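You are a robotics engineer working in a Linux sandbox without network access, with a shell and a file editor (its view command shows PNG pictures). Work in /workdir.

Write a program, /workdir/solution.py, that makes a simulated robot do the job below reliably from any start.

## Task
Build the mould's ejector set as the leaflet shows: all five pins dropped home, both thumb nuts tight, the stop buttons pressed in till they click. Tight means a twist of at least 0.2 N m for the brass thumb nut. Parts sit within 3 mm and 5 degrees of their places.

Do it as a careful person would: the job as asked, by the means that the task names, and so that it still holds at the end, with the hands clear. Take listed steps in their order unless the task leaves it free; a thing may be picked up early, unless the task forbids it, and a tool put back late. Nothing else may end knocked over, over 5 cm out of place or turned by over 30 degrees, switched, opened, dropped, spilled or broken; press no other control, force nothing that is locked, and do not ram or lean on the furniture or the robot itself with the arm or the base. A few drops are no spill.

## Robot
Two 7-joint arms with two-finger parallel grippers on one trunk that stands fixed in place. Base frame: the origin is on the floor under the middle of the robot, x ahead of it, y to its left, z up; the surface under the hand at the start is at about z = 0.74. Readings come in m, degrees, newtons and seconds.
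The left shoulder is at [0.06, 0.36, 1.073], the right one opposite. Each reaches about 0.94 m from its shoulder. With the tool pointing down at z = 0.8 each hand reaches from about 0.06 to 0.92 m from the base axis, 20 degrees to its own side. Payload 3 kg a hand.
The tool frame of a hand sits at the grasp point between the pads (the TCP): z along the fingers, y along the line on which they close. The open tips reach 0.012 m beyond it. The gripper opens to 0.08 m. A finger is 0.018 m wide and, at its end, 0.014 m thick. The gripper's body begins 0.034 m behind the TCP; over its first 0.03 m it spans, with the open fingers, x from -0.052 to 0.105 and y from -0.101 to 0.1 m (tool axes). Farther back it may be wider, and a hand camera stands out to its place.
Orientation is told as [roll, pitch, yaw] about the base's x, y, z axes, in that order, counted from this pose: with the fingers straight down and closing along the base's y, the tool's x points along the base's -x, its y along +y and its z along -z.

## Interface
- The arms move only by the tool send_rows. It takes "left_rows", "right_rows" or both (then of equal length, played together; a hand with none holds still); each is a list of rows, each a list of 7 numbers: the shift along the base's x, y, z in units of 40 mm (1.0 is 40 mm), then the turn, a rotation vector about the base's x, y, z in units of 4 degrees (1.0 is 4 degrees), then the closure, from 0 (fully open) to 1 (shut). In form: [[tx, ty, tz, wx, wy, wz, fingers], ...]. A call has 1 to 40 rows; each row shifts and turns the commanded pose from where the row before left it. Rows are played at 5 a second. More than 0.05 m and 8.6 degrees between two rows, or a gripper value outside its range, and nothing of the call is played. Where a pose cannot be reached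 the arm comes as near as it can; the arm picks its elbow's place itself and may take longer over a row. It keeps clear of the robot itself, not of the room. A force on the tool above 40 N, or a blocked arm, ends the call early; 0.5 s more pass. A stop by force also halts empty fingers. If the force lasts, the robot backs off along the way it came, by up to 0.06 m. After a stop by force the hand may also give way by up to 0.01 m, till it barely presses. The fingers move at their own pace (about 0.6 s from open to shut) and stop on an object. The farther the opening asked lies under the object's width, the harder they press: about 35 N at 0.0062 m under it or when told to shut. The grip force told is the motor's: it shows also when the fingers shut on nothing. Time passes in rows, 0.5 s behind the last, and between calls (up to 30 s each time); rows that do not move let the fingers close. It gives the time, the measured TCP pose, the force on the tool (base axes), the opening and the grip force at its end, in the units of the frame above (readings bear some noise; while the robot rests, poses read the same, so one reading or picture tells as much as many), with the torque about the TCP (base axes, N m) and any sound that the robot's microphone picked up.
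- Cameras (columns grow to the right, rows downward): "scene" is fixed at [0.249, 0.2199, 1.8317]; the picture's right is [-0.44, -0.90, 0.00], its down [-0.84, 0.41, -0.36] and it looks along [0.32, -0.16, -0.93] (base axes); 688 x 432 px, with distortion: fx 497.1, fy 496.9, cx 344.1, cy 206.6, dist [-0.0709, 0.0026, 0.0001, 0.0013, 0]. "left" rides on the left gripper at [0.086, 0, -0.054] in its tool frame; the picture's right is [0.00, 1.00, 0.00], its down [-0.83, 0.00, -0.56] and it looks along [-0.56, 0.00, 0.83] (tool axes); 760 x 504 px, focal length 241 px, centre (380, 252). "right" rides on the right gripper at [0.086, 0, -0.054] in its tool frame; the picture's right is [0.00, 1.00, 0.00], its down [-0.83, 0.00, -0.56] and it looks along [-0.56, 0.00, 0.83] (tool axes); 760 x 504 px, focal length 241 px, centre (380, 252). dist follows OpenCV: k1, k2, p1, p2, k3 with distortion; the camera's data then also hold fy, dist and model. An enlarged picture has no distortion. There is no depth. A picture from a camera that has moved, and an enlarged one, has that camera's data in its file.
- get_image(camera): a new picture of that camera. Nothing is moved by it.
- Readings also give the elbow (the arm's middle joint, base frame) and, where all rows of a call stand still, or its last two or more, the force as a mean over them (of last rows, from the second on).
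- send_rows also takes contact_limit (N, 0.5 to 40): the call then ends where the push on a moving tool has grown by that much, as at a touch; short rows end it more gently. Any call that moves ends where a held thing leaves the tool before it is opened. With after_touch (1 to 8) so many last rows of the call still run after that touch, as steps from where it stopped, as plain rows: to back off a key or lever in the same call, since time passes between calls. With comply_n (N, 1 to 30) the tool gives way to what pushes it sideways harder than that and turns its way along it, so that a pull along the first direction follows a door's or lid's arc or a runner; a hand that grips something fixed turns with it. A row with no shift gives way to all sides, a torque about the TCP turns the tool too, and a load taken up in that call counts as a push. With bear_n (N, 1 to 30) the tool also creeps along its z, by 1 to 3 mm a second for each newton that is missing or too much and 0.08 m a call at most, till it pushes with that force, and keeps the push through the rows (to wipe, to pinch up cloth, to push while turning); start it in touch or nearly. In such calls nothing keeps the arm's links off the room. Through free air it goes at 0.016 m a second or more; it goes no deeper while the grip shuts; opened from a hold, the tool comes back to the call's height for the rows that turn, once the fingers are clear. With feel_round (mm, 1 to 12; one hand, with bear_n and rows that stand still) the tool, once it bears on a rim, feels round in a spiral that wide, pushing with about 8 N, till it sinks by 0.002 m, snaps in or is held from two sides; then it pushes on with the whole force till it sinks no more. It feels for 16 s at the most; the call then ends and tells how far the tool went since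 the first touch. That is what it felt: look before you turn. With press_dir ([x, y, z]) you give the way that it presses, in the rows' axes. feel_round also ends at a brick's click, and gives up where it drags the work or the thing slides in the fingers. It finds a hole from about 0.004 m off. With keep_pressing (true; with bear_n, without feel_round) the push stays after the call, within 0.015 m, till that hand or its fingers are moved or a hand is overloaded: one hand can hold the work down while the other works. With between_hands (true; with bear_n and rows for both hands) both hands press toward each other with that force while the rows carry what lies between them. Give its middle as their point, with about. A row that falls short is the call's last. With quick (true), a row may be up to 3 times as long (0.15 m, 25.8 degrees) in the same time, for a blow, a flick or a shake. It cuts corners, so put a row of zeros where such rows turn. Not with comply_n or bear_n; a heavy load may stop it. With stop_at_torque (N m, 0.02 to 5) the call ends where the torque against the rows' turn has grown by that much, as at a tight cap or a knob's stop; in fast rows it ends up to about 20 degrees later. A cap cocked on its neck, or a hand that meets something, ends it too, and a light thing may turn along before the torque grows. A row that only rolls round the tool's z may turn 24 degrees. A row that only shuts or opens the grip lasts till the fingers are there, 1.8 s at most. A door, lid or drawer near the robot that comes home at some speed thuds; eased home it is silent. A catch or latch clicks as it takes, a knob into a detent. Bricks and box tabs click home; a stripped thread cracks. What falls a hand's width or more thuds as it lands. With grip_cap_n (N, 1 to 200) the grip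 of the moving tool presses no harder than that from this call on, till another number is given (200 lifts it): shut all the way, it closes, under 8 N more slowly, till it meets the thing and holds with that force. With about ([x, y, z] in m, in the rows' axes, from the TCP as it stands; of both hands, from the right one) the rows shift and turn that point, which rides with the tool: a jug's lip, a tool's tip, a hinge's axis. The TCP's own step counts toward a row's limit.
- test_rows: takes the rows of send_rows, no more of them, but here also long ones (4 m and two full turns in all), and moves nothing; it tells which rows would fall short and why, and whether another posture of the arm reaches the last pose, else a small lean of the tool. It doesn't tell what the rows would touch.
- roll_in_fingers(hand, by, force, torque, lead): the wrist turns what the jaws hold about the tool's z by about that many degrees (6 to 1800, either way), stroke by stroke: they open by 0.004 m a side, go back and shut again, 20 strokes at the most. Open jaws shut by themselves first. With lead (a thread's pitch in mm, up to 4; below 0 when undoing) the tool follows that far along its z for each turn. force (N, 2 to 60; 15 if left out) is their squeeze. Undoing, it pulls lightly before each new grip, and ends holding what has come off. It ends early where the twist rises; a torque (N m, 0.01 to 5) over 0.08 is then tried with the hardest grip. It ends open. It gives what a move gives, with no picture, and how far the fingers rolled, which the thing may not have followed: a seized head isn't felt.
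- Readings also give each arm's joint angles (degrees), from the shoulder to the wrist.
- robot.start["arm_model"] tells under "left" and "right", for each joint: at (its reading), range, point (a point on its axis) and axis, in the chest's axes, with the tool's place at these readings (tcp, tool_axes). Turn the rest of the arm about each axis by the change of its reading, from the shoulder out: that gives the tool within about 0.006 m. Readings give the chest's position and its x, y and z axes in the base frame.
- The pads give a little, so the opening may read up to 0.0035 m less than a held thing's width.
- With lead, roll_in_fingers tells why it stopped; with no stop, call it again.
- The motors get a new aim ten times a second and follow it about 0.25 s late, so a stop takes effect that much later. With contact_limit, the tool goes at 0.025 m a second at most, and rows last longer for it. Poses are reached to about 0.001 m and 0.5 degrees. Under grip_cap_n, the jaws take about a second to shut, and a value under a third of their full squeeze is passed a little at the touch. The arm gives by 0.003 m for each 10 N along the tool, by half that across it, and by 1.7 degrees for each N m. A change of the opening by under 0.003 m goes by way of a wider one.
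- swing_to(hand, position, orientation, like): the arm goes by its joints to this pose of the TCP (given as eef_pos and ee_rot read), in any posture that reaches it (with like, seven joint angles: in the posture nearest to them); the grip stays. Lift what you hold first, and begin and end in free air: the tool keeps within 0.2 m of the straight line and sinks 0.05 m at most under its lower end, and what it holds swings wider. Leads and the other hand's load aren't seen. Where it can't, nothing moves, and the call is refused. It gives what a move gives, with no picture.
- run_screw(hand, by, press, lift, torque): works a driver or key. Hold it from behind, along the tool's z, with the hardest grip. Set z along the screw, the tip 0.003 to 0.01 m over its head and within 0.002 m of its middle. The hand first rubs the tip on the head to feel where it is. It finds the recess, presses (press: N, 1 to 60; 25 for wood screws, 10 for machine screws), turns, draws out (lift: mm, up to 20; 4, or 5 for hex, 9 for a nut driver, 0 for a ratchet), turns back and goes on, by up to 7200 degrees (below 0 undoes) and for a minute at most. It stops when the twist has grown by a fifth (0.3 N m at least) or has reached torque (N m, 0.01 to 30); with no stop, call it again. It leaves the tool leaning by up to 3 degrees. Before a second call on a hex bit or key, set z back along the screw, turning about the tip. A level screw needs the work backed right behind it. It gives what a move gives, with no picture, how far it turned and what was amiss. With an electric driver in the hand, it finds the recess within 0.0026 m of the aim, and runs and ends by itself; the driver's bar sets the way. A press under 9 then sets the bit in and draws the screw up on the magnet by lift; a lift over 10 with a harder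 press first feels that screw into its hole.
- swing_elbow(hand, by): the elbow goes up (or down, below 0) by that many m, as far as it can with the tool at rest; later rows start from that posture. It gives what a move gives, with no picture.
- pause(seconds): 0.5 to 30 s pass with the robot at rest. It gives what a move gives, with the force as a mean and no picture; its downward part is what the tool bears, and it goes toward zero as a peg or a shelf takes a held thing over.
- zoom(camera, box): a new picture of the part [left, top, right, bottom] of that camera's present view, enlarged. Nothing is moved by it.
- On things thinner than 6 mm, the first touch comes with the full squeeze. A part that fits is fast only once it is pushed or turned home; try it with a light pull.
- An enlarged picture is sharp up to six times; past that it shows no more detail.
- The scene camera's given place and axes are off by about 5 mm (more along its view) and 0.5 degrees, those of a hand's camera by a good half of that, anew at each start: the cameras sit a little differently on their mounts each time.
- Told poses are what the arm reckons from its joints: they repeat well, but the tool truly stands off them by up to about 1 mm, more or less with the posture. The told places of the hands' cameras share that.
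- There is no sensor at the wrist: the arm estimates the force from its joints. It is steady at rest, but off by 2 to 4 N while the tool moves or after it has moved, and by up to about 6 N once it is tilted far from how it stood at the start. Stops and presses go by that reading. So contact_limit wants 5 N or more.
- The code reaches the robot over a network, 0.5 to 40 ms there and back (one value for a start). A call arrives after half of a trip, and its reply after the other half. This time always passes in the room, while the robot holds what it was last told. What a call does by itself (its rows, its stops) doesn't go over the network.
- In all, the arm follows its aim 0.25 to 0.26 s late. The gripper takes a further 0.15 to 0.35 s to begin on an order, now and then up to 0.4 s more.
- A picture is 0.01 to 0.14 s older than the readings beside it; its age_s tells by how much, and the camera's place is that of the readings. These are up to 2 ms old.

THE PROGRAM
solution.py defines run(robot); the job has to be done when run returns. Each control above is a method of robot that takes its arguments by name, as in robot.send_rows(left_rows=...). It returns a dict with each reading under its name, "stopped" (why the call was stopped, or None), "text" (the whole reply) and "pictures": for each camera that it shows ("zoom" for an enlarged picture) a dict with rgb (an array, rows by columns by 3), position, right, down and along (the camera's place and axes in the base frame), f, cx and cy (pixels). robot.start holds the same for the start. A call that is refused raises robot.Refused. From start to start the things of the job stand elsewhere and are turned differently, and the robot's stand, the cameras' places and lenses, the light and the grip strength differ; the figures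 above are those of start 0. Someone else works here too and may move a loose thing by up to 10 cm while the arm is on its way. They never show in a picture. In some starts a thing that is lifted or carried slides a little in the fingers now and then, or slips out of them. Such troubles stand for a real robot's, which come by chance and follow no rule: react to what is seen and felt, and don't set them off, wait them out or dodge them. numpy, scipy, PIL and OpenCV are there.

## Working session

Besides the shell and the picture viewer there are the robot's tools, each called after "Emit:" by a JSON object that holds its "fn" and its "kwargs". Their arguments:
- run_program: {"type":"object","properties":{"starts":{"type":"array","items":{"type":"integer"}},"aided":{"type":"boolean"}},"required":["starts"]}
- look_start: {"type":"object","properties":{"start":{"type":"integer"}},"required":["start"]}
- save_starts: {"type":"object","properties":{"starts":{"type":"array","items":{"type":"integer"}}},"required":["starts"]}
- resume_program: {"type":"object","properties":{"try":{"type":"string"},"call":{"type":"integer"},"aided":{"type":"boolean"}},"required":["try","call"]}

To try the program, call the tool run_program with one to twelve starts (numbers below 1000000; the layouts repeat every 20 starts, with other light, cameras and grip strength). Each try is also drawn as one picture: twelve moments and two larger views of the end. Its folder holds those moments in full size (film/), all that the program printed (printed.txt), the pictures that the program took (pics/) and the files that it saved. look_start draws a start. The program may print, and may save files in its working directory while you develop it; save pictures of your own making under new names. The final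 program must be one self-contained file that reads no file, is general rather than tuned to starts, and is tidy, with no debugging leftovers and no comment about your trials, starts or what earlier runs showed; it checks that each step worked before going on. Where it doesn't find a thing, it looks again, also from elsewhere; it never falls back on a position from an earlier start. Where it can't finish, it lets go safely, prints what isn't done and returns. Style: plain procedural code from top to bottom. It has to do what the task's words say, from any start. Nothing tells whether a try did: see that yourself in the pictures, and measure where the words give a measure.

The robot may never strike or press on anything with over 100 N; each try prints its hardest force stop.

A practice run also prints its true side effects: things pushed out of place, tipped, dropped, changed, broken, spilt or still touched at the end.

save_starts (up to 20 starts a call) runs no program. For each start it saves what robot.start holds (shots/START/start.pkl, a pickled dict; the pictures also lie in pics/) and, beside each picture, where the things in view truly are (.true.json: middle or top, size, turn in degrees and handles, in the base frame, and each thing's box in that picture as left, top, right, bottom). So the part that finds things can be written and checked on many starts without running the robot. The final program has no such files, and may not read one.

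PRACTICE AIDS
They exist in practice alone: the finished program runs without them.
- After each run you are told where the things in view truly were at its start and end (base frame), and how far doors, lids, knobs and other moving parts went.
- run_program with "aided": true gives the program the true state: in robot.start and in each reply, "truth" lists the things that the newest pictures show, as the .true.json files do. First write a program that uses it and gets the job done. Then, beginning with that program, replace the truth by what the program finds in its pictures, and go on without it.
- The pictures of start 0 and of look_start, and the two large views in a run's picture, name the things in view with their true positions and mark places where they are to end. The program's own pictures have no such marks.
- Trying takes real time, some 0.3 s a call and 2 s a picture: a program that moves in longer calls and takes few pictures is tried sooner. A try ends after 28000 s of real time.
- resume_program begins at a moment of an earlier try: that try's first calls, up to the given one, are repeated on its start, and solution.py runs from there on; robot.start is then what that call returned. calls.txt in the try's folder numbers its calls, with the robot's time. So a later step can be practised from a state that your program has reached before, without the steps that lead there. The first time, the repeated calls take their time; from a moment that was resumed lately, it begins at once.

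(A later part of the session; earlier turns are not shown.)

```bash
cd /workdir; cat src/a_head.py src/b_hand.py
```

```text
"""Builds the mould's ejector set: springs, red plate, pins, green plate, nuts, buttons, rails.

Lengths are in millimetres and angles in degrees. A part's frame lies at the middle of its
underside as it stands in the finished set, with x along its length. A hand's pose is
(x, y, z, yaw, pitch, roll), with the yaw counted on past 180 degrees as the wrist turns.
"""
import functools
import itertools
import re

import cv2
import numpy as np
from scipy.optimize import least_squares
from scipy.spatial.transform import Rotation

TABLE = 740.0
TABLE_LOW, TABLE_HIGH = np.array([150, -700]), np.array([1000, 700])
CORE_UNDERSIDE = TABLE + 53
CORE_TOP = TABLE + 73
RED_TOP = CORE_TOP + 42
GREEN_TOP = RED_TOP + 12
POST_TOP = CORE_TOP + 53
STUD_TOP = RED_TOP + 23
RACK_TOP = TABLE + 40
NUT_TURN = 6 * 360.0

# Places on the core plate and on the pin block, in their own frames.
POSTS = [(70, 0), (-70, 0)]
STUDS = [(27, 0), (-27, 0)]
PIN_HOLES = [(40, 17), (40, -17), (-40, 17), (-40, -17)]
BUTTON_HOLES = [(73, -16.5), (-73, 16.5)]
RAIL_LINES = [(0, 55), (0, -55)]
DOWELS = [(55, 55), (-55, 55), (55, -55), (-55, -55)]
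RACK_SLOTS = {"pin": [(-75, 25), (-25, 25), (25, 25), (75, 25)],
              "sprue": [(-60, -25)], "button": [(5, -25), (60, -25)]}

# Length, width and height of the things on the table.
SIZE = {"core": (190, 132, 73), "rack": (200, 96, 40), "red": (170, 54, 12), "green": (170, 54, 12),
        "rail": (150, 18, 62), "spring": (20, 20, 30), "nut": (25, 25, 15),
        "pin": (14, 14, 88), "sprue": (16, 16, 88), "button": (16, 16, 18), "leaflet": (420, 193, 265)}
ROUND = ("spring", "nut", "pin", "sprue", "button")
PINS = ("pin", "sprue")
PAINTED = ("spring", "red", "green")
FIXTURES = ("core", "rack")
MOVABLE = ("red", "green", "rail", "spring", "nut")
FREE_STANDING = FIXTURES + MOVABLE

# A nut or a button is a round head on a thinner foot: radius, bottom and top of each.
HEADED = {"nut": [(7, 0, 5), (12.5, 5, 15)], "button": [(3, 0, 9), (8, 9, 18)]}

# The build in the leaflet's order: each part and where its frame ends up on the core plate.
STEPS = ([("spring", (x, y, CORE_TOP)) for x, y in POSTS] + [("red", (0, 0, RED_TOP - 12))]
         + [("pin", (x, y, RED_TOP - 88)) for x, y in PIN_HOLES] + [("sprue", (0, 0, RED_TOP - 88))]
         + [("green", (0, 0, RED_TOP))] + [("nut", (x, y, GREEN_TOP)) for x, y in STUDS]
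         + [("button", (x, y, GREEN_TOP - 9)) for x, y in BUTTON_HOLES]
         + [("rail", (x, y, CORE_TOP)) for x, y in RAIL_LINES])

# For each part: height of the grasp point over its frame, width held, opening to pick and to let go,
# the part that it is aimed by, how far over its seat it first meets its guide and is let go,
# and by how much the hand may stop short of that with the part in.
HANDLING = {"spring": dict(height=28, width=20, wide=38, loose=30, guide="core", entry=53, drop=0, slack=12),
            "red": dict(height=29, width=60, wide=78, loose=72, guide="core", entry=23, drop=0, slack=3),
            "pin": dict(height=73.5, width=8, wide=26, loose=22, guide="red", entry=88, drop=30, slack=5),
            "sprue": dict(height=73.5, width=10, wide=28, loose=23, guide="red", entry=88, drop=30, slack=5),
            "green": dict(height=15, width=54, wide=76, loose=66, guide="red", entry=23, drop=0, slack=3),
            "nut": dict(height=17, width=25, wide=42, loose=36, guide="green", entry=11, drop=6, slack=2.5),
            "button": dict(height=23.5, width=16, wide=32, loose=26, guide="green", entry=9, drop=0, slack=6),
            "rail": dict(height=61, width=18, wide=40, loose=25, guide="core", entry=14, drop=0, slack=3)}

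# The ways in which a thing may rest on something flat: pitch, roll, height of its middle.
# A part that is let go "tipping" falls on to its side.
RESTS = {kind: {"upright": (0, 0, height / 2)} for kind, (_, _, height) in SIZE.items()}
RESTS["spring"].update(lying=(90, 0, 10))
RESTS["rail"].update(lying=(0, 90, 9), on_end=(90, 0, 75))
RESTS["nut"].update(lying=(90, 0, 12.5), leaning=(41, 0, 10.1), on_head=(180, 0, 7.5), tipping=(100, 0, 13.6))
RESTS["button"].update(lying=(90, 0, 8), leaning=(57, 0, 6.7), on_head=(180, 0, 9), tipping=(108, 0, 10.4))

# Ways to take a part that has fallen over and to turn it: how far from its middle and, with the
# fingertips, over the ground the hand goes; the hand's yaw and pitch; the width held; and how far
# over its seat the part is then let go (None: it has to be set down and taken anew).
FALLEN = {("spring", "lying"): [(3, 1.5, 0, 45, 20, 10), (3, 1.5, 0, 35, 20, 10), (3, 1.5, 180, -24, 20, 10)],
          ("rail", "lying"): [(8, 2, 0, 35, 62, None), (6, 2, 180, -24, 62, None), (0, 2, 0, 0, 62, None)],
          ("rail", "on_end"): [(27, 66, 0, pitch, 18, None) for pitch in (45, 52, 59)] + [(0, 134, 0, 0, 18, None)],
          ("nut", "lying"): [(6, 2, 0, 45, 25, 6), (6, 2, 0, 35, 25, 6), (5, 2, 180, -24, 25, 6)],
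          ("nut", "leaning"): [(5, 3, 0, 35, 25, 6), (3, 4, 0, 20, 25, 6), (3, 4, 180, -20, 25, 6)],
          ("nut", "on_head"): [(4, 1.5, 0, 52, 25, None)],
          ("button", "lying"): [(11, 1.5, 0, 45, 16, 5), (10, 1.5, 0, 35, 16, 5), (9, 1.5, 180, -24, 16, 5)],
          ("button", "leaning"): [(9, 1.5, 0, 45, 16, 3), (7, 1.5, 0, 24, 16, 5), (7, 1.5, 180, -24, 16, 5)],
          ("button", "on_head"): [(4.5, 1.5, 0, 48, 16, None)]}

HANDS = ("left", "right")
SIDE = {"left": 1, "right": -1}
DOWN = np.diag([-1.0, 1.0, -1.0, 1.0])
CAMERA_AT = np.array([86.0, 0.0, -54.0])
CAMERA_AXES = np.array([[0, 1, 0], [-0.8266, 0, -0.5628], [-0.5628, 0, 0.8266]])
LENS = {"f": 241.0, "cx": 380.0, "cy": 252.0}

world = {}


class Trouble(Exception):
    """A step cannot be finished."""


class Mishap(Exception):
    """One attempt at a step failed; it can be tried again."""


# ---------------------------------------------------------------- frames

def frame(x, y, z, yaw=0.0, pitch=0.0, roll=0.0):
    out = np.eye(4)
    out[:3, :3] = Rotation.from_euler("xyz", [roll, pitch, yaw], degrees=True).as_matrix()
    out[:3, 3] = x, y, z
    return out


def apply(pose, points):
    return np.asarray(points, float) @ pose[:3, :3].T + pose[:3, 3]


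def inverse(pose):
    return np.linalg.inv(pose)


def heading(pose):
    return np.degrees(np.arctan2(pose[1, 0], pose[0, 0]))


def wrap(angle, period=360.0):
    return (angle + period / 2) % period - period / 2


def distance(a, b):
    return float(np.hypot(a[0] - b[0], a[1] - b[1]))


def compass(count):
    """So many directions all round, as columns."""
    angles = np.arange(count) * 2 * np.pi / count
    return np.array([np.cos(angles), np.sin(angles)])


def corners(low, high):
    return np.array(list(itertools.product(*zip(low, high))), float)


def middle_of(kind, pose):
    return apply(pose, (0, 0, SIZE[kind][2] / 2))


def about_middle(kind, x, y, z, yaw=0.0, pitch=0.0, roll=0.0):
    """The pose of a part that has its middle at x, y, z."""
    return frame(x, y, z, yaw, pitch, roll) @ frame(0, 0, -SIZE[kind][2] / 2)


def resting(kind, rest, x, y, ground, yaw):
    pitch, roll, height = RESTS[kind][rest]
    return about_middle(kind, x, y, ground + height, yaw, pitch, roll)


def twins(kind, pose):
    """All the poses that a part could as well be said to have, since it looks the same so turned."""
    return [pose @ about_middle(kind, 0, 0, SIZE[kind][2] / 2, turn, 0, flip)
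            for flip in ((0, 180) if kind in ("spring", "rail") else (0,)) for turn in range(0, 360, 10 if kind in ROUND else 180)]


def rest_of(kind, pose):
    """Which of a part's rests a pose is nearest to."""
    ups = np.array([twin[2, :3] for twin in twins(kind, pose)])
    return max(RESTS[kind], key=lambda rest: (ups @ resting(kind, rest, 0, 0, 0, 0)[2, :3]).max())


def upright(pose):
    return pose[2, 2] > 0.9995


# ---------------------------------------------------------------- the hand and what is in its way

def hand_boxes(opening):
    """The hand as boxes in the tool's frame: pads, fingers, body, plug, camera and wrist."""
    half = opening / 2
    fingers = [(9, 14, -5, 12), (10.5, 19, -13, -5), (10.5, 25, -34, -13)]
    boxes = [((-x, min(s * half, s * (half + y)), z0), (x, max(s * half, s * (half + y)), z1))
             for x, y, z0, z1 in fingers for s in (-1, 1)]
    return boxes + [((-22, -103, -50), (22, 103, -34)), ((-27, -103, -70), (27, 103, -50)),
                    ((-32, -103, -125), (32, 103, -70)), ((-52, -18, -82), (-27, 18, -44)),
                    ((72, -16, -84), (112, 16, -46)), ((27, -16, -100), (72, 16, -60)),
                    ((-55, -55, -290), (55, 55, -105))]


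def box_points(low, high, step):
    """Points on the surface of a box."""
    axes = [np.linspace(a, b, int(np.ceil((b - a) / step)) + 1) for a, b in zip(low, high)]
    grid = np.stack(np.meshgrid(*axes), -1).reshape(-1, 3)
    return grid[(np.isclose(grid, low) | np.isclose(grid, high)).any(1)]


@functools.lru_cache(maxsize=64)
def hand_points(opening):
    steps = [5] * 2 + [7] * 4 + [9, 18, 35, 10, 10, 20, 40]
    return np.concatenate([box_points(*box, step) for box, step in zip(hand_boxes(opening), steps)])


def bounds(kind):
    length, width, height = SIZE[kind]
    return (-length / 2, -width / 2, 0), (length / 2, width / 2, height)


def around(kind, pose, margin=0):
    """The corners of a thing's box, grown sideways by a margin."""
    low, high = bounds(kind)
    return apply(pose, corners(np.subtract(low, (margin, margin, 0)), np.add(high, (margin, margin, 0))))


def summit(kind, pose):
    return around(kind, pose)[:, 2].max() + (STUD_TOP - RED_TOP if kind == "red" else 0)


def columns(kind, pose):
    """A thing as upright columns: x, y, yaw, half length, half width, corner radius, top, underside.

    The hand treats a column as reaching down to the table; the cameras can see in under it.
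    """
    length, width, height = SIZE[kind]
    if not upright(pose):
        middle, (a, b), yaw = cv2.minAreaRect(around(kind, pose)[:, :2].astype(np.float32))
        return [(*middle, yaw, a / 2, b / 2, 0, summit(kind, pose), 0)]
    parts = [(0, 0, 0, 0, length / 2, height) if kind in ROUND else (0, 0, length / 2, width / 2, 0, height)]
    if kind == "leaflet":
        parts = [(0, 0, 214, 102 * (1 - k / 10), 0, 27 * (k + 1)) for k in range(10)]
    if kind == "core":
        parts += [(x, y, 0, 0, 5, POST_TOP - TABLE) for x, y in POSTS] + [(x, y, 0, 0, 4, 87) for x, y in DOWELS]
    if kind == "red":
        parts += [(x, y, 0, 0, 3, 35) for x, y in STUDS]
    under = CORE_UNDERSIDE if kind == "core" or pose[2, 3] > CORE_UNDERSIDE else 0
    return [(*apply(pose, (x, y, 0))[:2], heading(pose), a, b, r, pose[2, 3] + top, under) for x, y, a, b, r, top in parts]


def in_slot(kind, slot):
    return world["things"]["rack"][0] @ frame(*slot, 31 if kind == "button" else 6)


def loose(kind):
    """The poses of the parts of a kind that still wait to be built in."""
    racked = world["racked"].get(kind, []) if world["things"]["rack"] else []
    return world["things"][kind] + [in_slot(kind, slot) for slot in racked]


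def movables():
    """The loose parts that the hands may move about the table, as (kind, pose)."""
    return [(kind, pose) for kind in MOVABLE for pose in loose(kind)]


def wanted(kind):
    """How many things of a kind should lie about."""
    if kind in FIXTURES:
        return 1
    return sum(step[0] == kind and step not in world["built"] for step in STEPS)


def slot_under(kind, pose):
    """The slot of the pin block that a part stands in, if any."""
    slots = RACK_SLOTS.get(kind, []) if world["things"]["rack"] and upright(pose) else []
    return next((slot for slot in slots if distance(in_slot(kind, slot)[:, 3], pose[:, 3]) < 5), None)


def forget(kind, pose):
    """Strikes a part off the list of those that lie about."""
    world["things"][kind] = [other for other in world["things"][kind] if not same_place(kind, other, pose)]
    if slot_under(kind, pose) in world["racked"].get(kind, []):
        world["racked"][kind].remove(slot_under(kind, pose))


def remember(kind, pose):
    forget(kind, pose)
    if slot_under(kind, pose):
        world["racked"][kind].append(slot_under(kind, pose))
    else:
        world["things"][kind].append(pose)


def move(kind, before, after):
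    forget(kind, before)
    remember(kind, after)


def same_place(kind, a, b):
    return np.linalg.norm(middle_of(kind, a) - middle_of(kind, b)) < 15


def seat(place):
    return world["things"]["core"][0] @ frame(place[0], place[1], place[2] - TABLE)


def homes(kind):
    """The poses in which a small part may sit in the pin block or on the set, a loose nut on the start of its thread."""
    slots = [in_slot(kind, slot) for slot in RACK_SLOTS.get(kind, []) if world["things"]["rack"]]
    return slots + [frame(0, 0, HANDLING[kind]["drop"] * (step not in world["built"])) @ seat(step[1])
                    for step in STEPS if step[0] == kind and kind in HEADED]


def bodies():
    """Every thing known to be on the table or in the set, as (kind, pose)."""
    return ([(kind, pose) for kind in SIZE for pose in loose(kind)]
            + [(kind, seat(place)) for kind, place in world["built"]])


def obstacles(but=(), also=()):
    """The table and all known things as columns, without some (kind, pose) and with others added."""
    found = [(500, 0, 0, 2000, 2000, 0, TABLE, 0)]
    for kind, pose in bodies() + list(also):
        if not any(name == kind and same_place(kind, pose, other) for name, other in but):
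            found += columns(kind, pose)
    return np.array(found, float)


def beyond(points, block):
    """How far each point is from a column; below zero inside it."""
    x, y, yaw, a, b, radius, top, _ = block
    cos, sin = np.cos(np.radians(yaw)), np.sin(np.radians(yaw))
    dx, dy, over = points[..., 0] - x, points[..., 1] - y, points[..., 2] - top
    u, v = abs(dx * cos + dy * sin) - a, abs(dy * cos - dx * sin) - b
    side = np.hypot(np.maximum(u, 0), np.maximum(v, 0)) + np.minimum(np.maximum(u, v), 0) - radius
    return np.hypot(np.maximum(side, 0), np.maximum(over, 0)) + np.minimum(np.maximum(side, over), 0)


def gaps(points, blocks):
    """The least distance of the points from each column that is near them."""
    result = np.full(len(blocks), 99.0)
    reach = np.hypot(blocks[:, 3], blocks[:, 4]) + blocks[:, 5] + 30
    low, high = points.min(0), points.max(0)
    near = ((blocks[:, :2] > low[:2] - reach[:, None]) & (blocks[:, :2] < high[:2] + reach[:, None])).all(1)
    for i in np.flatnonzero(near & (blocks[:, 6] > low[2] - 30)):
        result[i] = beyond(points[points[:, 2] < blocks[i, 6] + 30], blocks[i]).min()
    return result


def ground_at(point, blocks):
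    """The height of the highest column under or round a point."""
    return blocks[(gaps(np.array([[point[0], point[1], TABLE - 1]]), blocks) < 0) & (blocks[:, 7] < point[2]), 6].max()


def middle_yaw(hand, point):
    """The yaw at which the last wrist joint is in the middle of its range."""
    return np.degrees(np.arctan2(point[1] - 360 * SIDE[hand], point[0] - 60)) - 45 * SIDE[hand]


def pose_of(hand, tool):
    roll, pitch, yaw = Rotation.from_matrix((tool @ DOWN)[:3, :3]).as_euler("xyz", degrees=True)
    middle = middle_yaw(hand, tool[:3, 3])
    return np.array([*tool[:3, 3], middle + wrap(yaw - middle), pitch, roll])


def tool_of(pose):
    return frame(*pose) @ DOWN


def lean(tool):
    return np.degrees(np.arccos(np.clip(-tool[2, 2], -1, 1)))


def strain(hand, tool):
    """A cost for how near the arm comes to the end of its reach, its fold or its wrist's turn."""
    wrist = apply(tool, (0, 0, -207)) - (60, 360 * SIDE[hand], 1073)
    along = wrist @ tool[:3, 2]
    stretch = np.hypot(np.sqrt(max(wrist @ wrist - along ** 2, 0)) - 88, along)
    twist = abs(pose_of(hand, tool)[3] - middle_yaw(hand, tool[:3, 3]))
    fold = np.hypot(wrist[0], wrist[1]) - 88 * abs(tool[2, 2])
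    if stretch > 716 or twist > 145 or fold < 195:
        return np.inf
    return (max(stretch - 660, 0) / 15) ** 2 + (max(twist - 100, 0) / 15) ** 2 + (max(230 - fold, 0) / 8) ** 2


def pose_cost(hand, tool, points, blocks):
    """A cost for a pose of the hand: infinite if it cannot be taken, small if there is room all round."""
    cost = strain(hand, tool) if lean(tool) < 70 else np.inf
    if cost == np.inf:
        return cost
    room = gaps(apply(tool, points), blocks)
    failures = sum(name == hand and distance(tool[:, 3], other[:, 3]) < 20 and np.trace(tool[:3, :3].T @ other[:3, :3]) > 2.85
                   for name, other in world["failed"])
    return np.inf if room.min() < 1 else cost + lean(tool) / 5 + 25 * failures + (np.maximum(14 - room[1:], 0) ** 2).sum() / 6


# ---------------------------------------------------------------- moving

def tool_now(hand):
    reading = world["reading"]
    roll, pitch, yaw = reading[hand + "_ee_rot"]
    return tool_of([*(1000 * np.array(reading[hand + "_eef_pos"])), yaw, pitch, roll])


def pose_now(hand):
    return pose_of(hand, tool_now(hand))


def opening_now(hand):
    return 1000 * world["reading"][hand + "_width"]


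def rows_along(hand, poses, step, turn):
    """Rows that lead through the poses in straight lines, with a short rest at each."""
    rows, closure = [], world["closure"][hand]
    for a, b in zip(poses, poses[1:]):
        count = int(np.ceil(max(np.linalg.norm(b[:3] - a[:3]) / step, abs(b[3:] - a[3:]).sum() / turn, 1e-3)))
        tools = [tool_of(a + (b - a) * k / count) for k in range(count + 1)]
        for last, tool in zip(tools, tools[1:]):
            spin = Rotation.from_matrix(tool[:3, :3] @ last[:3, :3].T).as_rotvec(degrees=True)
            rows.append([*((tool[:3, 3] - last[:3, 3]) / 40).tolist(), *(spin / 4).tolist(), closure])
        rows.append([0.0] * 6 + [closure])
    return rows


def play(hand, rows, **options):
    """Sends rows; says whether they ran to their end. A part that leaves the fingers is a mishap."""
    for first in range(0, len(rows), 40):
        before = tool_now(hand)[:3, 3]
        reply = world["robot"].send_rows(**{hand + "_rows": rows[first:first + 40]}, **options)
        world["reading"] = reply
        world["heard"] += re.findall(r"snap|click|pop", " ".join(re.findall(r"heard:.*", reply["text"])))
        held = world["held"]
        if held and held["hand"] == hand and ("left the tool" in reply["text"] or opening_now(hand) < held["least"] - 1):
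            world["held"], world["lost_at"] = None, (tool_now(hand)[:3, 3] + before) / 2
            raise Mishap("the %s slipped out of the fingers" % held["kind"])
        if reply["stopped"]:
            return False
    return True


def stay(hand, count, **options):
    return play(hand, [[0.0] * 6 + [world["closure"][hand]]] * count, **options)


def glide(hand, *poses, step=36, turn=8, **options):
    return play(hand, rows_along(hand, [pose_now(hand), *poses], step, turn), **options)


def raised(pose, z):
    return np.array([pose[0], pose[1], z, *pose[3:]])


def set_opening(hand, opening):
    world["closure"][hand] = float(np.clip(1 - opening / 80, 0, 1))
    stay(hand, 2)


def settle(hand, pose, tip=(0, 0, 0), within=0.3):
    """Nudges the hand until a point that rides with it is where this pose puts it."""
    for _ in range(5):
        now = pose_now(hand)
        miss = apply(tool_of(pose), tip) - apply(tool_now(hand), tip)
        if np.hypot(miss[0], miss[1]) < within:
            break
        glide(hand, now + [*(0.7 * miss), *(0.5 * (pose - now)[3:] * (abs(pose - now)[3:] > 0.3))])


def carried_points(hand):
    points = hand_points(round(max(opening_now(hand), 80 * (1 - world["closure"][hand]))))
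    held = world["held"]
    if held and held["hand"] == hand:
        points = np.r_[points, apply(held["grip"], box_points(*bounds(held["kind"]), 9))]
    return points


def route(hand, start, goal):
    """Poses that lead up, across over everything in the way, and down to the goal."""
    points, blocks = carried_points(hand), obstacles()
    if distance(start, goal) > 120:
        blocks[0, 6] += SIZE["rail"][2]  # a loose part may have been put in the way
    count = int(max(distance(start, goal) / 15, abs(goal - start)[3:].sum() / 8)) + 2
    need = np.minimum(14, 4 + np.minimum(np.arange(count), np.arange(count)[::-1]) * 4)
    for z in np.arange(min(start[2], goal[2]), 1300, 15):
        up, over_goal = raised(start, max(z, start[2])), raised(goal, max(z, goal[2]))
        across = np.linspace(up, over_goal, count)
        if all(gaps(apply(tool_of(pose), points), blocks).min() >= least for pose, least in zip(across, need)):
            break
    return [up] * int(z > start[2]) + [over_goal] * int(z > goal[2]) + [goal]


def clear_of_all(hand, pose):
    """The pose, raised till the hand and what it holds have room."""
    points, blocks = carried_points(hand), obstacles()
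    while gaps(apply(tool_of(pose), points), blocks).min() < 10:
        pose = raised(pose, pose[2] + 5)
    return pose


def park(hand):
    goal = np.array([430, 520 * SIDE[hand], 1080, 0, 0, 0], float)
    glide(hand, *route(hand, pose_now(hand), goal))


def change_to(hand):
    """Gets the other hand out of this one's way."""
    if world["busy"] != hand:
        park(world["busy"])
        world["busy"] = hand


def head_for(hand, goal):
    """Takes a hand through free air toward a pose; says whether it got there."""
    change_to(hand)
    glide(hand, *route(hand, pose_now(hand), goal))
    miss = abs(pose_now(hand) - goal)
    return miss[:3].max() < 4 and miss[3:].max() < 2


def travel(hand, goal):
    if not (head_for(hand, goal) or head_for(hand, goal)):
        world["failed"].append((hand, tool_of(goal)))
        raise Mishap("the %s hand did not get to its place" % hand)


def in_reach(hand, tool):
    """Asks the robot whether the hand can go from where it is to over this pose and down to it."""
    change_to(hand)
    pose = pose_of(hand, tool)
    rows = [row for row in rows_along(hand, [pose_now(hand), raised(pose, pose[2] + 70), pose], 150, 30) if any(row[:6])]
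    return "fall short" not in world["robot"].test_rows(**{hand + "_rows": rows})["text"]
```

```bash
cd /workdir; sed -n 1,330p src/c_see.py
```

```text
# ---------------------------------------------------------------- pictures

def camera_view(picture, tool, correction):
    """A picture's lens with its camera's true place and axes (rows: right, down, along)."""
    axes = CAMERA_AXES @ tool[:3, :3].T
    return {"f": picture["f"], "centre": np.array([picture["cx"], picture["cy"]]),
            "at": apply(tool, CAMERA_AT) + correction[:3] @ axes,
            "axes": Rotation.from_rotvec(correction[3:], degrees=True).as_matrix().T @ axes}


def project(view, points):
    local = (np.asarray(points, float) - view["at"]) @ view["axes"].T
    return view["centre"] + view["f"] * local[..., :2] / np.maximum(local[..., 2:], 1.0)


def toward(view, pixel, z):
    """The point at height z that a pixel shows."""
    ray = np.r_[pixel - view["centre"], view["f"]] @ view["axes"]
    return view["at"] + ray * (z - view["at"][2]) / min(ray[2], -1e-3)


def sample(image, pixels):
    pixels = np.clip(pixels - 0.5, -9, 9999).astype(np.float32)
    return cv2.remap(image, pixels[..., 0], pixels[..., 1], cv2.INTER_LINEAR)


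def cover(mask, view, points):
    """Blanks out of a mask what a convex body hides."""
    hull = cv2.convexHull(np.clip(project(view, points), -5000, 5000).astype(np.int32))
    cv2.fillConvexPoly(mask, hull, 0)


def develop(hand, picture, tool, opening):
    """Makes a view of a picture: colours with the table as grey, and a mask of what the hand leaves free."""
    view = camera_view(picture, tool, world["correction"][hand])
    rgb = np.asarray(picture["rgb"], np.float32)
    if hand not in world["balance"]:
        grey = np.median(rgb[100:300, 150:610].reshape(-1, 3), axis=0)
        world["balance"][hand] = grey.mean() / grey
    free = np.ones(rgb.shape[:2], np.float32)
    for low, high in hand_boxes(opening)[:6] + [((-40, -110, -60), (20, 110, -33))]:
        cover(free, view, apply(tool, corners(low, high)))
    view.update(rgb=rgb * world["balance"][hand], free=cv2.erode(free, np.ones((7, 7))),
                raw=picture, tool=tool, hand=hand)
    return view


def look(hand, points=None, past_load=True):
    """A new view from a hand's camera, enlarged to show these points if any are given."""
    tool = tool_now(hand)
    if points is None:
        picture = world["robot"].get_image(camera=hand)["pictures"][hand]
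    else:
        whole = camera_view(LENS, tool, world["correction"][hand])
        pixels = np.clip(project(whole, points), 0, (760, 480))
        half = np.array([380, 252]) * np.clip((np.ptp(pixels, axis=0) / (760, 504)).max() + 0.03, 1 / 6, 0.99)
        middle = np.clip((pixels.min(0) + pixels.max(0)) / 2, half, (760, 504) - half)
        box = [int(round(v)) for v in (*(middle - half), *(middle + half))]
        picture = world["robot"].zoom(camera=hand, box=box)["pictures"]["zoom"]
    view = develop(hand, picture, tool, opening_now(hand))
    if world["held"] and past_load:
        cover(view["free"], view, around(world["held"]["kind"], tool @ world["held"]["grip"], 1))
    return view


def unhidden(eye, points, blocks):
    """Which of the points no column hides from an eye."""
    points = np.reshape(points, (-1, 3))
    paths = points + (eye - points) * np.linspace(0.01, 0.7, 40)[:, None, None]
    return np.all([(beyond(paths, block) > 0) | (paths[..., 2] < block[7]) for block in blocks], axis=(0, 1))


def leaflet_corners(pose):
    return apply(pose, [(x, y, z) for x in (-214, 214) for y, z in ((-100, 0), (100, 0), (0, 268))])


def overhead(view, z, step):
    """The view as seen from straight above on the plane at height z: colours, mask, and x, y of each pixel."""
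    height, width = view["free"].shape
    seen = np.array([toward(view, (u, v), z)[:2] for u in (0, width) for v in (0, height)])
    drop = view["at"][2] - z
    low = np.maximum.reduce([seen.min(0), view["at"][:2] - 1.1 * drop, TABLE_LOW])
    high = np.minimum.reduce([seen.max(0), view["at"][:2] + 1.1 * drop, TABLE_HIGH])
    high = np.maximum(high, low + 20 * step)
    grid = np.stack(np.meshgrid(np.arange(low[0], high[0], step), np.arange(low[1], high[1], step), [z]), -1)[:, :, 0]
    free = view["free"].copy()
    for leaflet in world["things"]["leaflet"]:
        cover(free, view, leaflet_corners(leaflet))
    pixels = project(view, grid)
    return sample(view["rgb"], pixels), sample(free, pixels) > 0.99, grid[..., :2]


def in_sight(view, points):
    pixels = project(view, np.reshape(points, (1, -1, 3)))
    return sample(view["free"], pixels)[0] > 0.99


def coloured(rgb, kind):
    """Mask of the pixels that have the colour of this kind of thing."""
    hue, saturation, value = cv2.split(cv2.cvtColor(cv2.GaussianBlur(rgb, (0, 0), 0.8), cv2.COLOR_RGB2HSV))
    if kind in ("core", "rail", "pin", "button"):
        return (saturation < 0.25) | (value * saturation < 25)
    middle, spread, least = {"red": (2, 15, 0.5), "green": (142, 30, 0.35), "spring": (228, 22, 0.45),
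                             "rack": (35, 14, 0.36), "nut": (44, 17, 0.48), "sprue": (40, 20, 0.4)}[kind]
    return (abs(wrap(hue - middle)) < spread) & (saturation > least) & (value * saturation > 12)


# ---------------------------------------------------------------- finding things roughly

def blobs(view, kind, z, step=1.0):
    """Patches of a kind's colour on the plane at height z: (middle, length, width, yaw, area, whole in view)."""
    rgb, free, grid = overhead(view, z, step)
    mask = (coloured(rgb, kind) & free).astype(np.uint8)
    mask = cv2.morphologyEx(mask, cv2.MORPH_CLOSE, np.ones((3, 3), np.uint8))
    inner = cv2.erode(free.astype(np.uint8), np.ones((5, 5), np.uint8), borderValue=0)
    found = []
    for outline in cv2.findContours(mask, cv2.RETR_EXTERNAL, cv2.CHAIN_APPROX_NONE)[0]:
        area = cv2.contourArea(outline) * step ** 2
        if area > 100:
            middle, (a, b), angle = cv2.minAreaRect(outline)
            whole = inner[outline[:, 0, 1], outline[:, 0, 0]].all()
            found.append((grid[0, 0] + step * np.array(middle), step * max(a, b), step * min(a, b),
                          angle if a >= b else angle + 90, area, whole))
    return found


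def find_slabs(view, kind, base=TABLE):
    """Plates and the pin block, by their colour and size."""
    length, width, height = SIZE[kind]
    slack = 45 if kind == "rack" else 20
    return [frame(*middle, base, yaw) for middle, long, wide, yaw, area, whole in blobs(view, kind, base + height - 6)
            if whole and -8 < long - length < slack and -8 < wide - width < slack and area > 0.75 * length * width]


def find_springs(view):
    return [frame(*middle, TABLE) for middle, long, wide, _, area, whole in blobs(view, "spring", TABLE + 15)
            if whole and 15 < wide < 28 and long < 60 and area > 200]


def find_nuts(view):
    """Brass discs of a nut's size with little of that colour round them."""
    rgb, free, grid = overhead(view, TABLE + 12, 1.0)
    brass = coloured(rgb, "nut").astype(np.float32)
    radius = np.hypot(*np.mgrid[-21:22, -21:22])
    ring, outside = (radius > 5) & (radius < 11.5), (radius > 17) & (radius < 21)
    score = cv2.filter2D(brass, -1, ring / ring.sum() - 1.5 * outside / outside.sum())
    score = cv2.GaussianBlur(score, (0, 0), 1.5) * cv2.erode(free.astype(np.uint8), np.ones((27, 27), np.uint8), borderValue=0)
    return [frame(*grid[i, j], TABLE) for i, j in peaks(score, 0.6, 21)]


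def peaks(score, least, apart):
    tops = np.argwhere((score >= cv2.dilate(score, np.ones((apart, apart), np.uint8))) & (score > least))
    kept = []
    for top in tops:
        if all(distance(top, other) > apart / 2 for other in kept):
            kept.append(top)
    return kept


def dark_spots(view, z):
    """Holes of about 10 mm in bare steel at height z."""
    rgb, free, grid = overhead(view, z, 1.0)
    grey = cv2.GaussianBlur(rgb.mean(2), (0, 0), 1.3)
    plain = cv2.GaussianBlur(rgb.min(2) / (rgb.max(2) + 1), (0, 0), 1.3) > 0.7
    steel = grey * plain * free
    rim = np.min([np.roll(steel, (round(7 * np.cos(a)), round(7 * np.sin(a))), (0, 1))
                  for a in np.arange(8) * np.pi / 4], axis=0)
    score = cv2.GaussianBlur(np.maximum((rim - grey) / (rim + 10), 0) * free, (0, 0), 1.0)
    return np.array([grid[i, j] for i, j in peaks(score, 0.17, 11)]).reshape(-1, 2)


def find_core(view):
    """The bare core plate, by the pattern of its five holes."""
    spots = dark_spots(view, CORE_TOP)
    pattern = [(x, y, 0) for x, y in PIN_HOLES + [(0, 0)]]
    best, least = [], 7.0
    for a, b in itertools.permutations(spots, 2):
        if abs(distance(a, b) - 87) < 4:
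            for skew in (-23, 23):
                pose = frame(*(a + b) / 2, TABLE, np.degrees(np.arctan2(*(a - b)[::-1])) + skew)
                misses = np.linalg.norm(apply(pose, pattern)[:, None, :2] - spots, axis=2).min(1)
                if np.sort(misses)[:4].sum() < least:
                    best, least = [pose], np.sort(misses)[:4].sum()
    return best


def find_rails(view):
    """Standing rails: two holes with an even steel strip between them that stands out from its sides."""
    found = []
    grey = view["rgb"].mean(2)
    for a, b in itertools.combinations(dark_spots(view, TABLE + 62), 2):
        if abs(distance(a, b) - 110) < 4:
            pose = frame(*(a + b) / 2, TABLE, np.degrees(np.arctan2(*(a - b)[::-1])))
            lines = [[(x, y, 62) for x in range(-44, 45, 4)] for y in (-14, -4, 4, 14)]
            shade = np.log(sample(grey, project(view, apply(pose, lines))) + 5)
            steps = np.median(abs(shade[[1, 2]] - shade[[0, 3]]), axis=1)
            if abs(np.diff(shade[1:3])).max() < 0.16 and steps.max() > 0.25:
                found.append(pose)
    return found


def find_leaflet(views):
    """The leaflet's pose, from where its white face borders on darker ground."""
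    along = [(x, -96.5, 0) for x in range(-200, 201, 25)]
    slope = np.array([0, 0.342, 0.940])
    sides = [[np.array([s * 210, -96.5, 0]) + k * slope for k in range(15, 280, 30)] for s in (-1, 1)]
    border = np.array(along + sides[0] + sides[1])
    inward = np.array([slope] * len(along) + [(1, 0, 0)] * len(sides[0]) + [(-1, 0, 0)] * len(sides[1]))
    shades = [np.log(cv2.GaussianBlur(view["rgb"].min(2), (0, 0), 1.0) + 10) for view in views]
    best = np.array([950.0, 0.0, -90.0])
    for span, step, gap in (((300, 420, 44), (12, 30, 4), 14), ((16, 40, 5), (3, 5, 1), 6)):
        axes = [np.arange(b - s, b + s + 0.1, d) for b, s, d in zip(best, span, step)]
        places = np.stack(np.meshgrid(axes[0], axes[1], [TABLE]), -1).reshape(-1, 1, 3)
        top = -np.inf
        for yaw in axes[2]:
            score = 0
            for view, shade in zip(views, shades):
                inner, outer = (project(view, places + apply(frame(0, 0, 0, yaw), border + s * gap * inward)) for s in (1, -1))
                seen = sample(view["free"], inner) * sample(view["free"], outer) > 0.99
                score = score + (np.clip(sample(shade, inner) - sample(shade, outer), -0.6, 0.6) * seen).sum(1)
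            if score.max() > top:
                top, best = score.max(), np.array([*places[score.argmax(), 0, :2], yaw])
    return frame(best[0], best[1], TABLE, best[2]), top


def find(view, kind):
    """The poses of the things of a kind that stand loose in this view."""
    if kind in ("red", "green", "rack"):
        found = find_slabs(view, kind)
    else:
        found = {"core": find_core, "rail": find_rails, "spring": find_springs, "nut": find_nuts}[kind](view)
    if kind in FIXTURES:
        return found
    fixed = obstacles(but=movables() + [("leaflet", pose) for pose in loose("leaflet")])
    top = [(share * SIZE[kind][0], 0, SIZE[kind][2]) for share in (-0.367, 0, 0.367)]
    return [pose for pose in found if unhidden(view["at"], apply(pose, top), fixed).all()]


def turned_like(pose, other):
    """The same pose or its twin, half a turn round, whichever is nearer to another."""
    return pose if abs(wrap(heading(pose) - heading(other))) < 90 else pose @ frame(0, 0, 0, 180)


def buttons_in_front(view, rack):
    """The pin block's pose, turned so that the black buttons are where its frame has them."""
    twins = [rack, rack @ frame(0, 0, 0, 180)]
    spots = [(x + dx, y + dy, 49) for x, y in RACK_SLOTS["button"] for dx in range(-12, 13, 3) for dy in range(-12, 13, 3)]
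    dark = [np.sort(sample(view["rgb"][..., 0].copy(), project(view, [apply(twin, spots)]))[0])[:30].mean() for twin in twins]
    return twins[int(np.argmin(dark))]


def notice(view, kinds=FREE_STANDING):
    """Brings what is known of the loose things up to date with a view."""
    for kind in kinds:
        known, found = world["things"][kind], find(view, kind)
        if kind == "core" and known:
            continue
        if kind == "rack":
            fits = [fit(view, kind, pose, (18, 18, 0, 4, 0, 0)) for pose in found]
            found = [pose for pose, share in fits if share > (0.6 if known and same_place(kind, pose, known[0]) else 0.25)]
            found = [turned_like(pose, known[0]) if known else buttons_in_front(view, pose) for pose in found]
        found = [new for new in found if all(upright(old) for old in known if same_place(kind, old, new))]
        others = [old for old in known if not any(same_place(kind, old, new) for new in found)]
        others.sort(key=lambda old: in_sight(view, around(kind, old, 5)).all())
        world["things"][kind] = (found + others)[:wanted(kind)]


# ---------------------------------------------------------------- measuring things closely

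def edges(kind, pose, eye):
    """Points on a thing's edges as seen from eye, and the edges' directions there, in its own frame."""
    found, eye = [], apply(inverse(pose), eye)
    facing = np.degrees(np.arctan2(eye[1], eye[0]))

    def line(a, b, count):
        a, b = np.array(a, float), np.array(b, float)
        found.extend((a + (b - a) * (k + 0.5) / count, (b - a) / np.linalg.norm(b - a)) for k in range(count))

    def rim(x, y, z, radius, count, span=360.0):
        for angle in np.radians(facing + span * ((np.arange(count) + 0.5) / count - 0.5)):
            found.append(((x + radius * np.cos(angle), y + radius * np.sin(angle), z), (-np.sin(angle), np.cos(angle), 0)))

    def flanks(radius, z0, z1, count):
        for side in (-1, 1):
            angle = np.radians(facing) + side * np.arccos(min(radius / max(np.hypot(eye[0], eye[1]), 1e-6), 1))
            line((radius * np.cos(angle), radius * np.sin(angle), z0), (radius * np.cos(angle), radius * np.sin(angle), z1), count)

    length, _, height = SIZE[kind]
    up, lying = pose[2, :3], abs(pose[2, 2]) < 0.7
    if kind in HEADED:
        for radius, z0, z1 in HEADED[kind]:
            for z in (z0, z1):
                rim(0, 0, z, radius - 0.7 * (radius > 12 and (eye[2] > z) == (z == z1)), int(8 + 3 * radius))
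            flanks(radius, z0, z1, int((z1 - z0) * 0.6 * np.hypot(eye[0], eye[1]) / np.linalg.norm(eye)))
        if kind == "nut":
            rim(0, 0, height * (eye[2] > 0), 3.5, 18)
        points, ways = (np.array(some, float) for some in zip(*found))
        paths = points + (eye - points) / np.linalg.norm(eye) * np.arange(1, 30)[:, None, None]
        inside = [(np.hypot(paths[..., 0], paths[..., 1]) < radius - 0.1) & (abs(2 * paths[..., 2] - z0 - z1) < z1 - z0 - 0.2)
                  for radius, z0, z1 in HEADED[kind]]
        shown = ~np.any(inside, axis=(0, 1))
        return points[shown], ways[shown]
    if kind in ROUND:
        rim(0, 0, height, length / 2, 40)
    else:
        box = corners(*bounds(kind))
        face = box[np.sort(np.argsort(box @ (up * (abs(up) == abs(up).max())))[4:])][[0, 1, 3, 2, 0]]
        face -= 0.15 * (kind == "rail") * np.sign(face - face[:4].mean(0))
        for a, b in zip(face, face[1:]):
            line(a, b, max(10, int(np.linalg.norm(b - a) / 5)))
    circles = {"core": [(x, y, 4.7) for x, y in PIN_HOLES] + [(0, 0, 5.7)],
               "red": [(x, y, 7.7) for x, y in PIN_HOLES] + [(0, 0, 8.7)] + [(x, y, 5.5) for x, y in POSTS],
               "green": [(x, y, 5.4) for x, y in POSTS] + [(x, y, 3.5) for x, y in STUDS] + [(x, y, 3.2) for x, y in BUTTON_HOLES],
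               "rail": [(55, 0, 4.6), (-55, 0, 4.6)]}
    for x, y, radius in [] if lying else circles.get(kind, []):
        rim(x, y, height, radius, 24)
    for x, y in DOWELS if kind == "core" else []:
        rim(x, y, height + 14, 3.3, 16)
    if kind in PINS and np.hypot(eye[0], eye[1]) > 0.45 * (eye[2] - height):
        rim(0, 0, 82, length / 2, 16, 160)
        rim(0, 0, 0.5, length / 2 - 3.5, 12, 130)
        flanks(length / 2 - 3, 3, 70, 16)
    return np.array([point for point, _ in found], float), np.array([way for _, way in found], float)


def hole_pixel(view, point):
    """Where in the picture the middle of a dark hole near this point is, or None if it is not round and dark."""
    grey = view["rgb"].mean(2)
    offsets = np.stack(np.meshgrid(*[np.arange(-9, 9.1, 0.25)] * 2, [0]), -1)[:, :, 0]
    radius = np.linalg.norm(offsets, axis=2)
```

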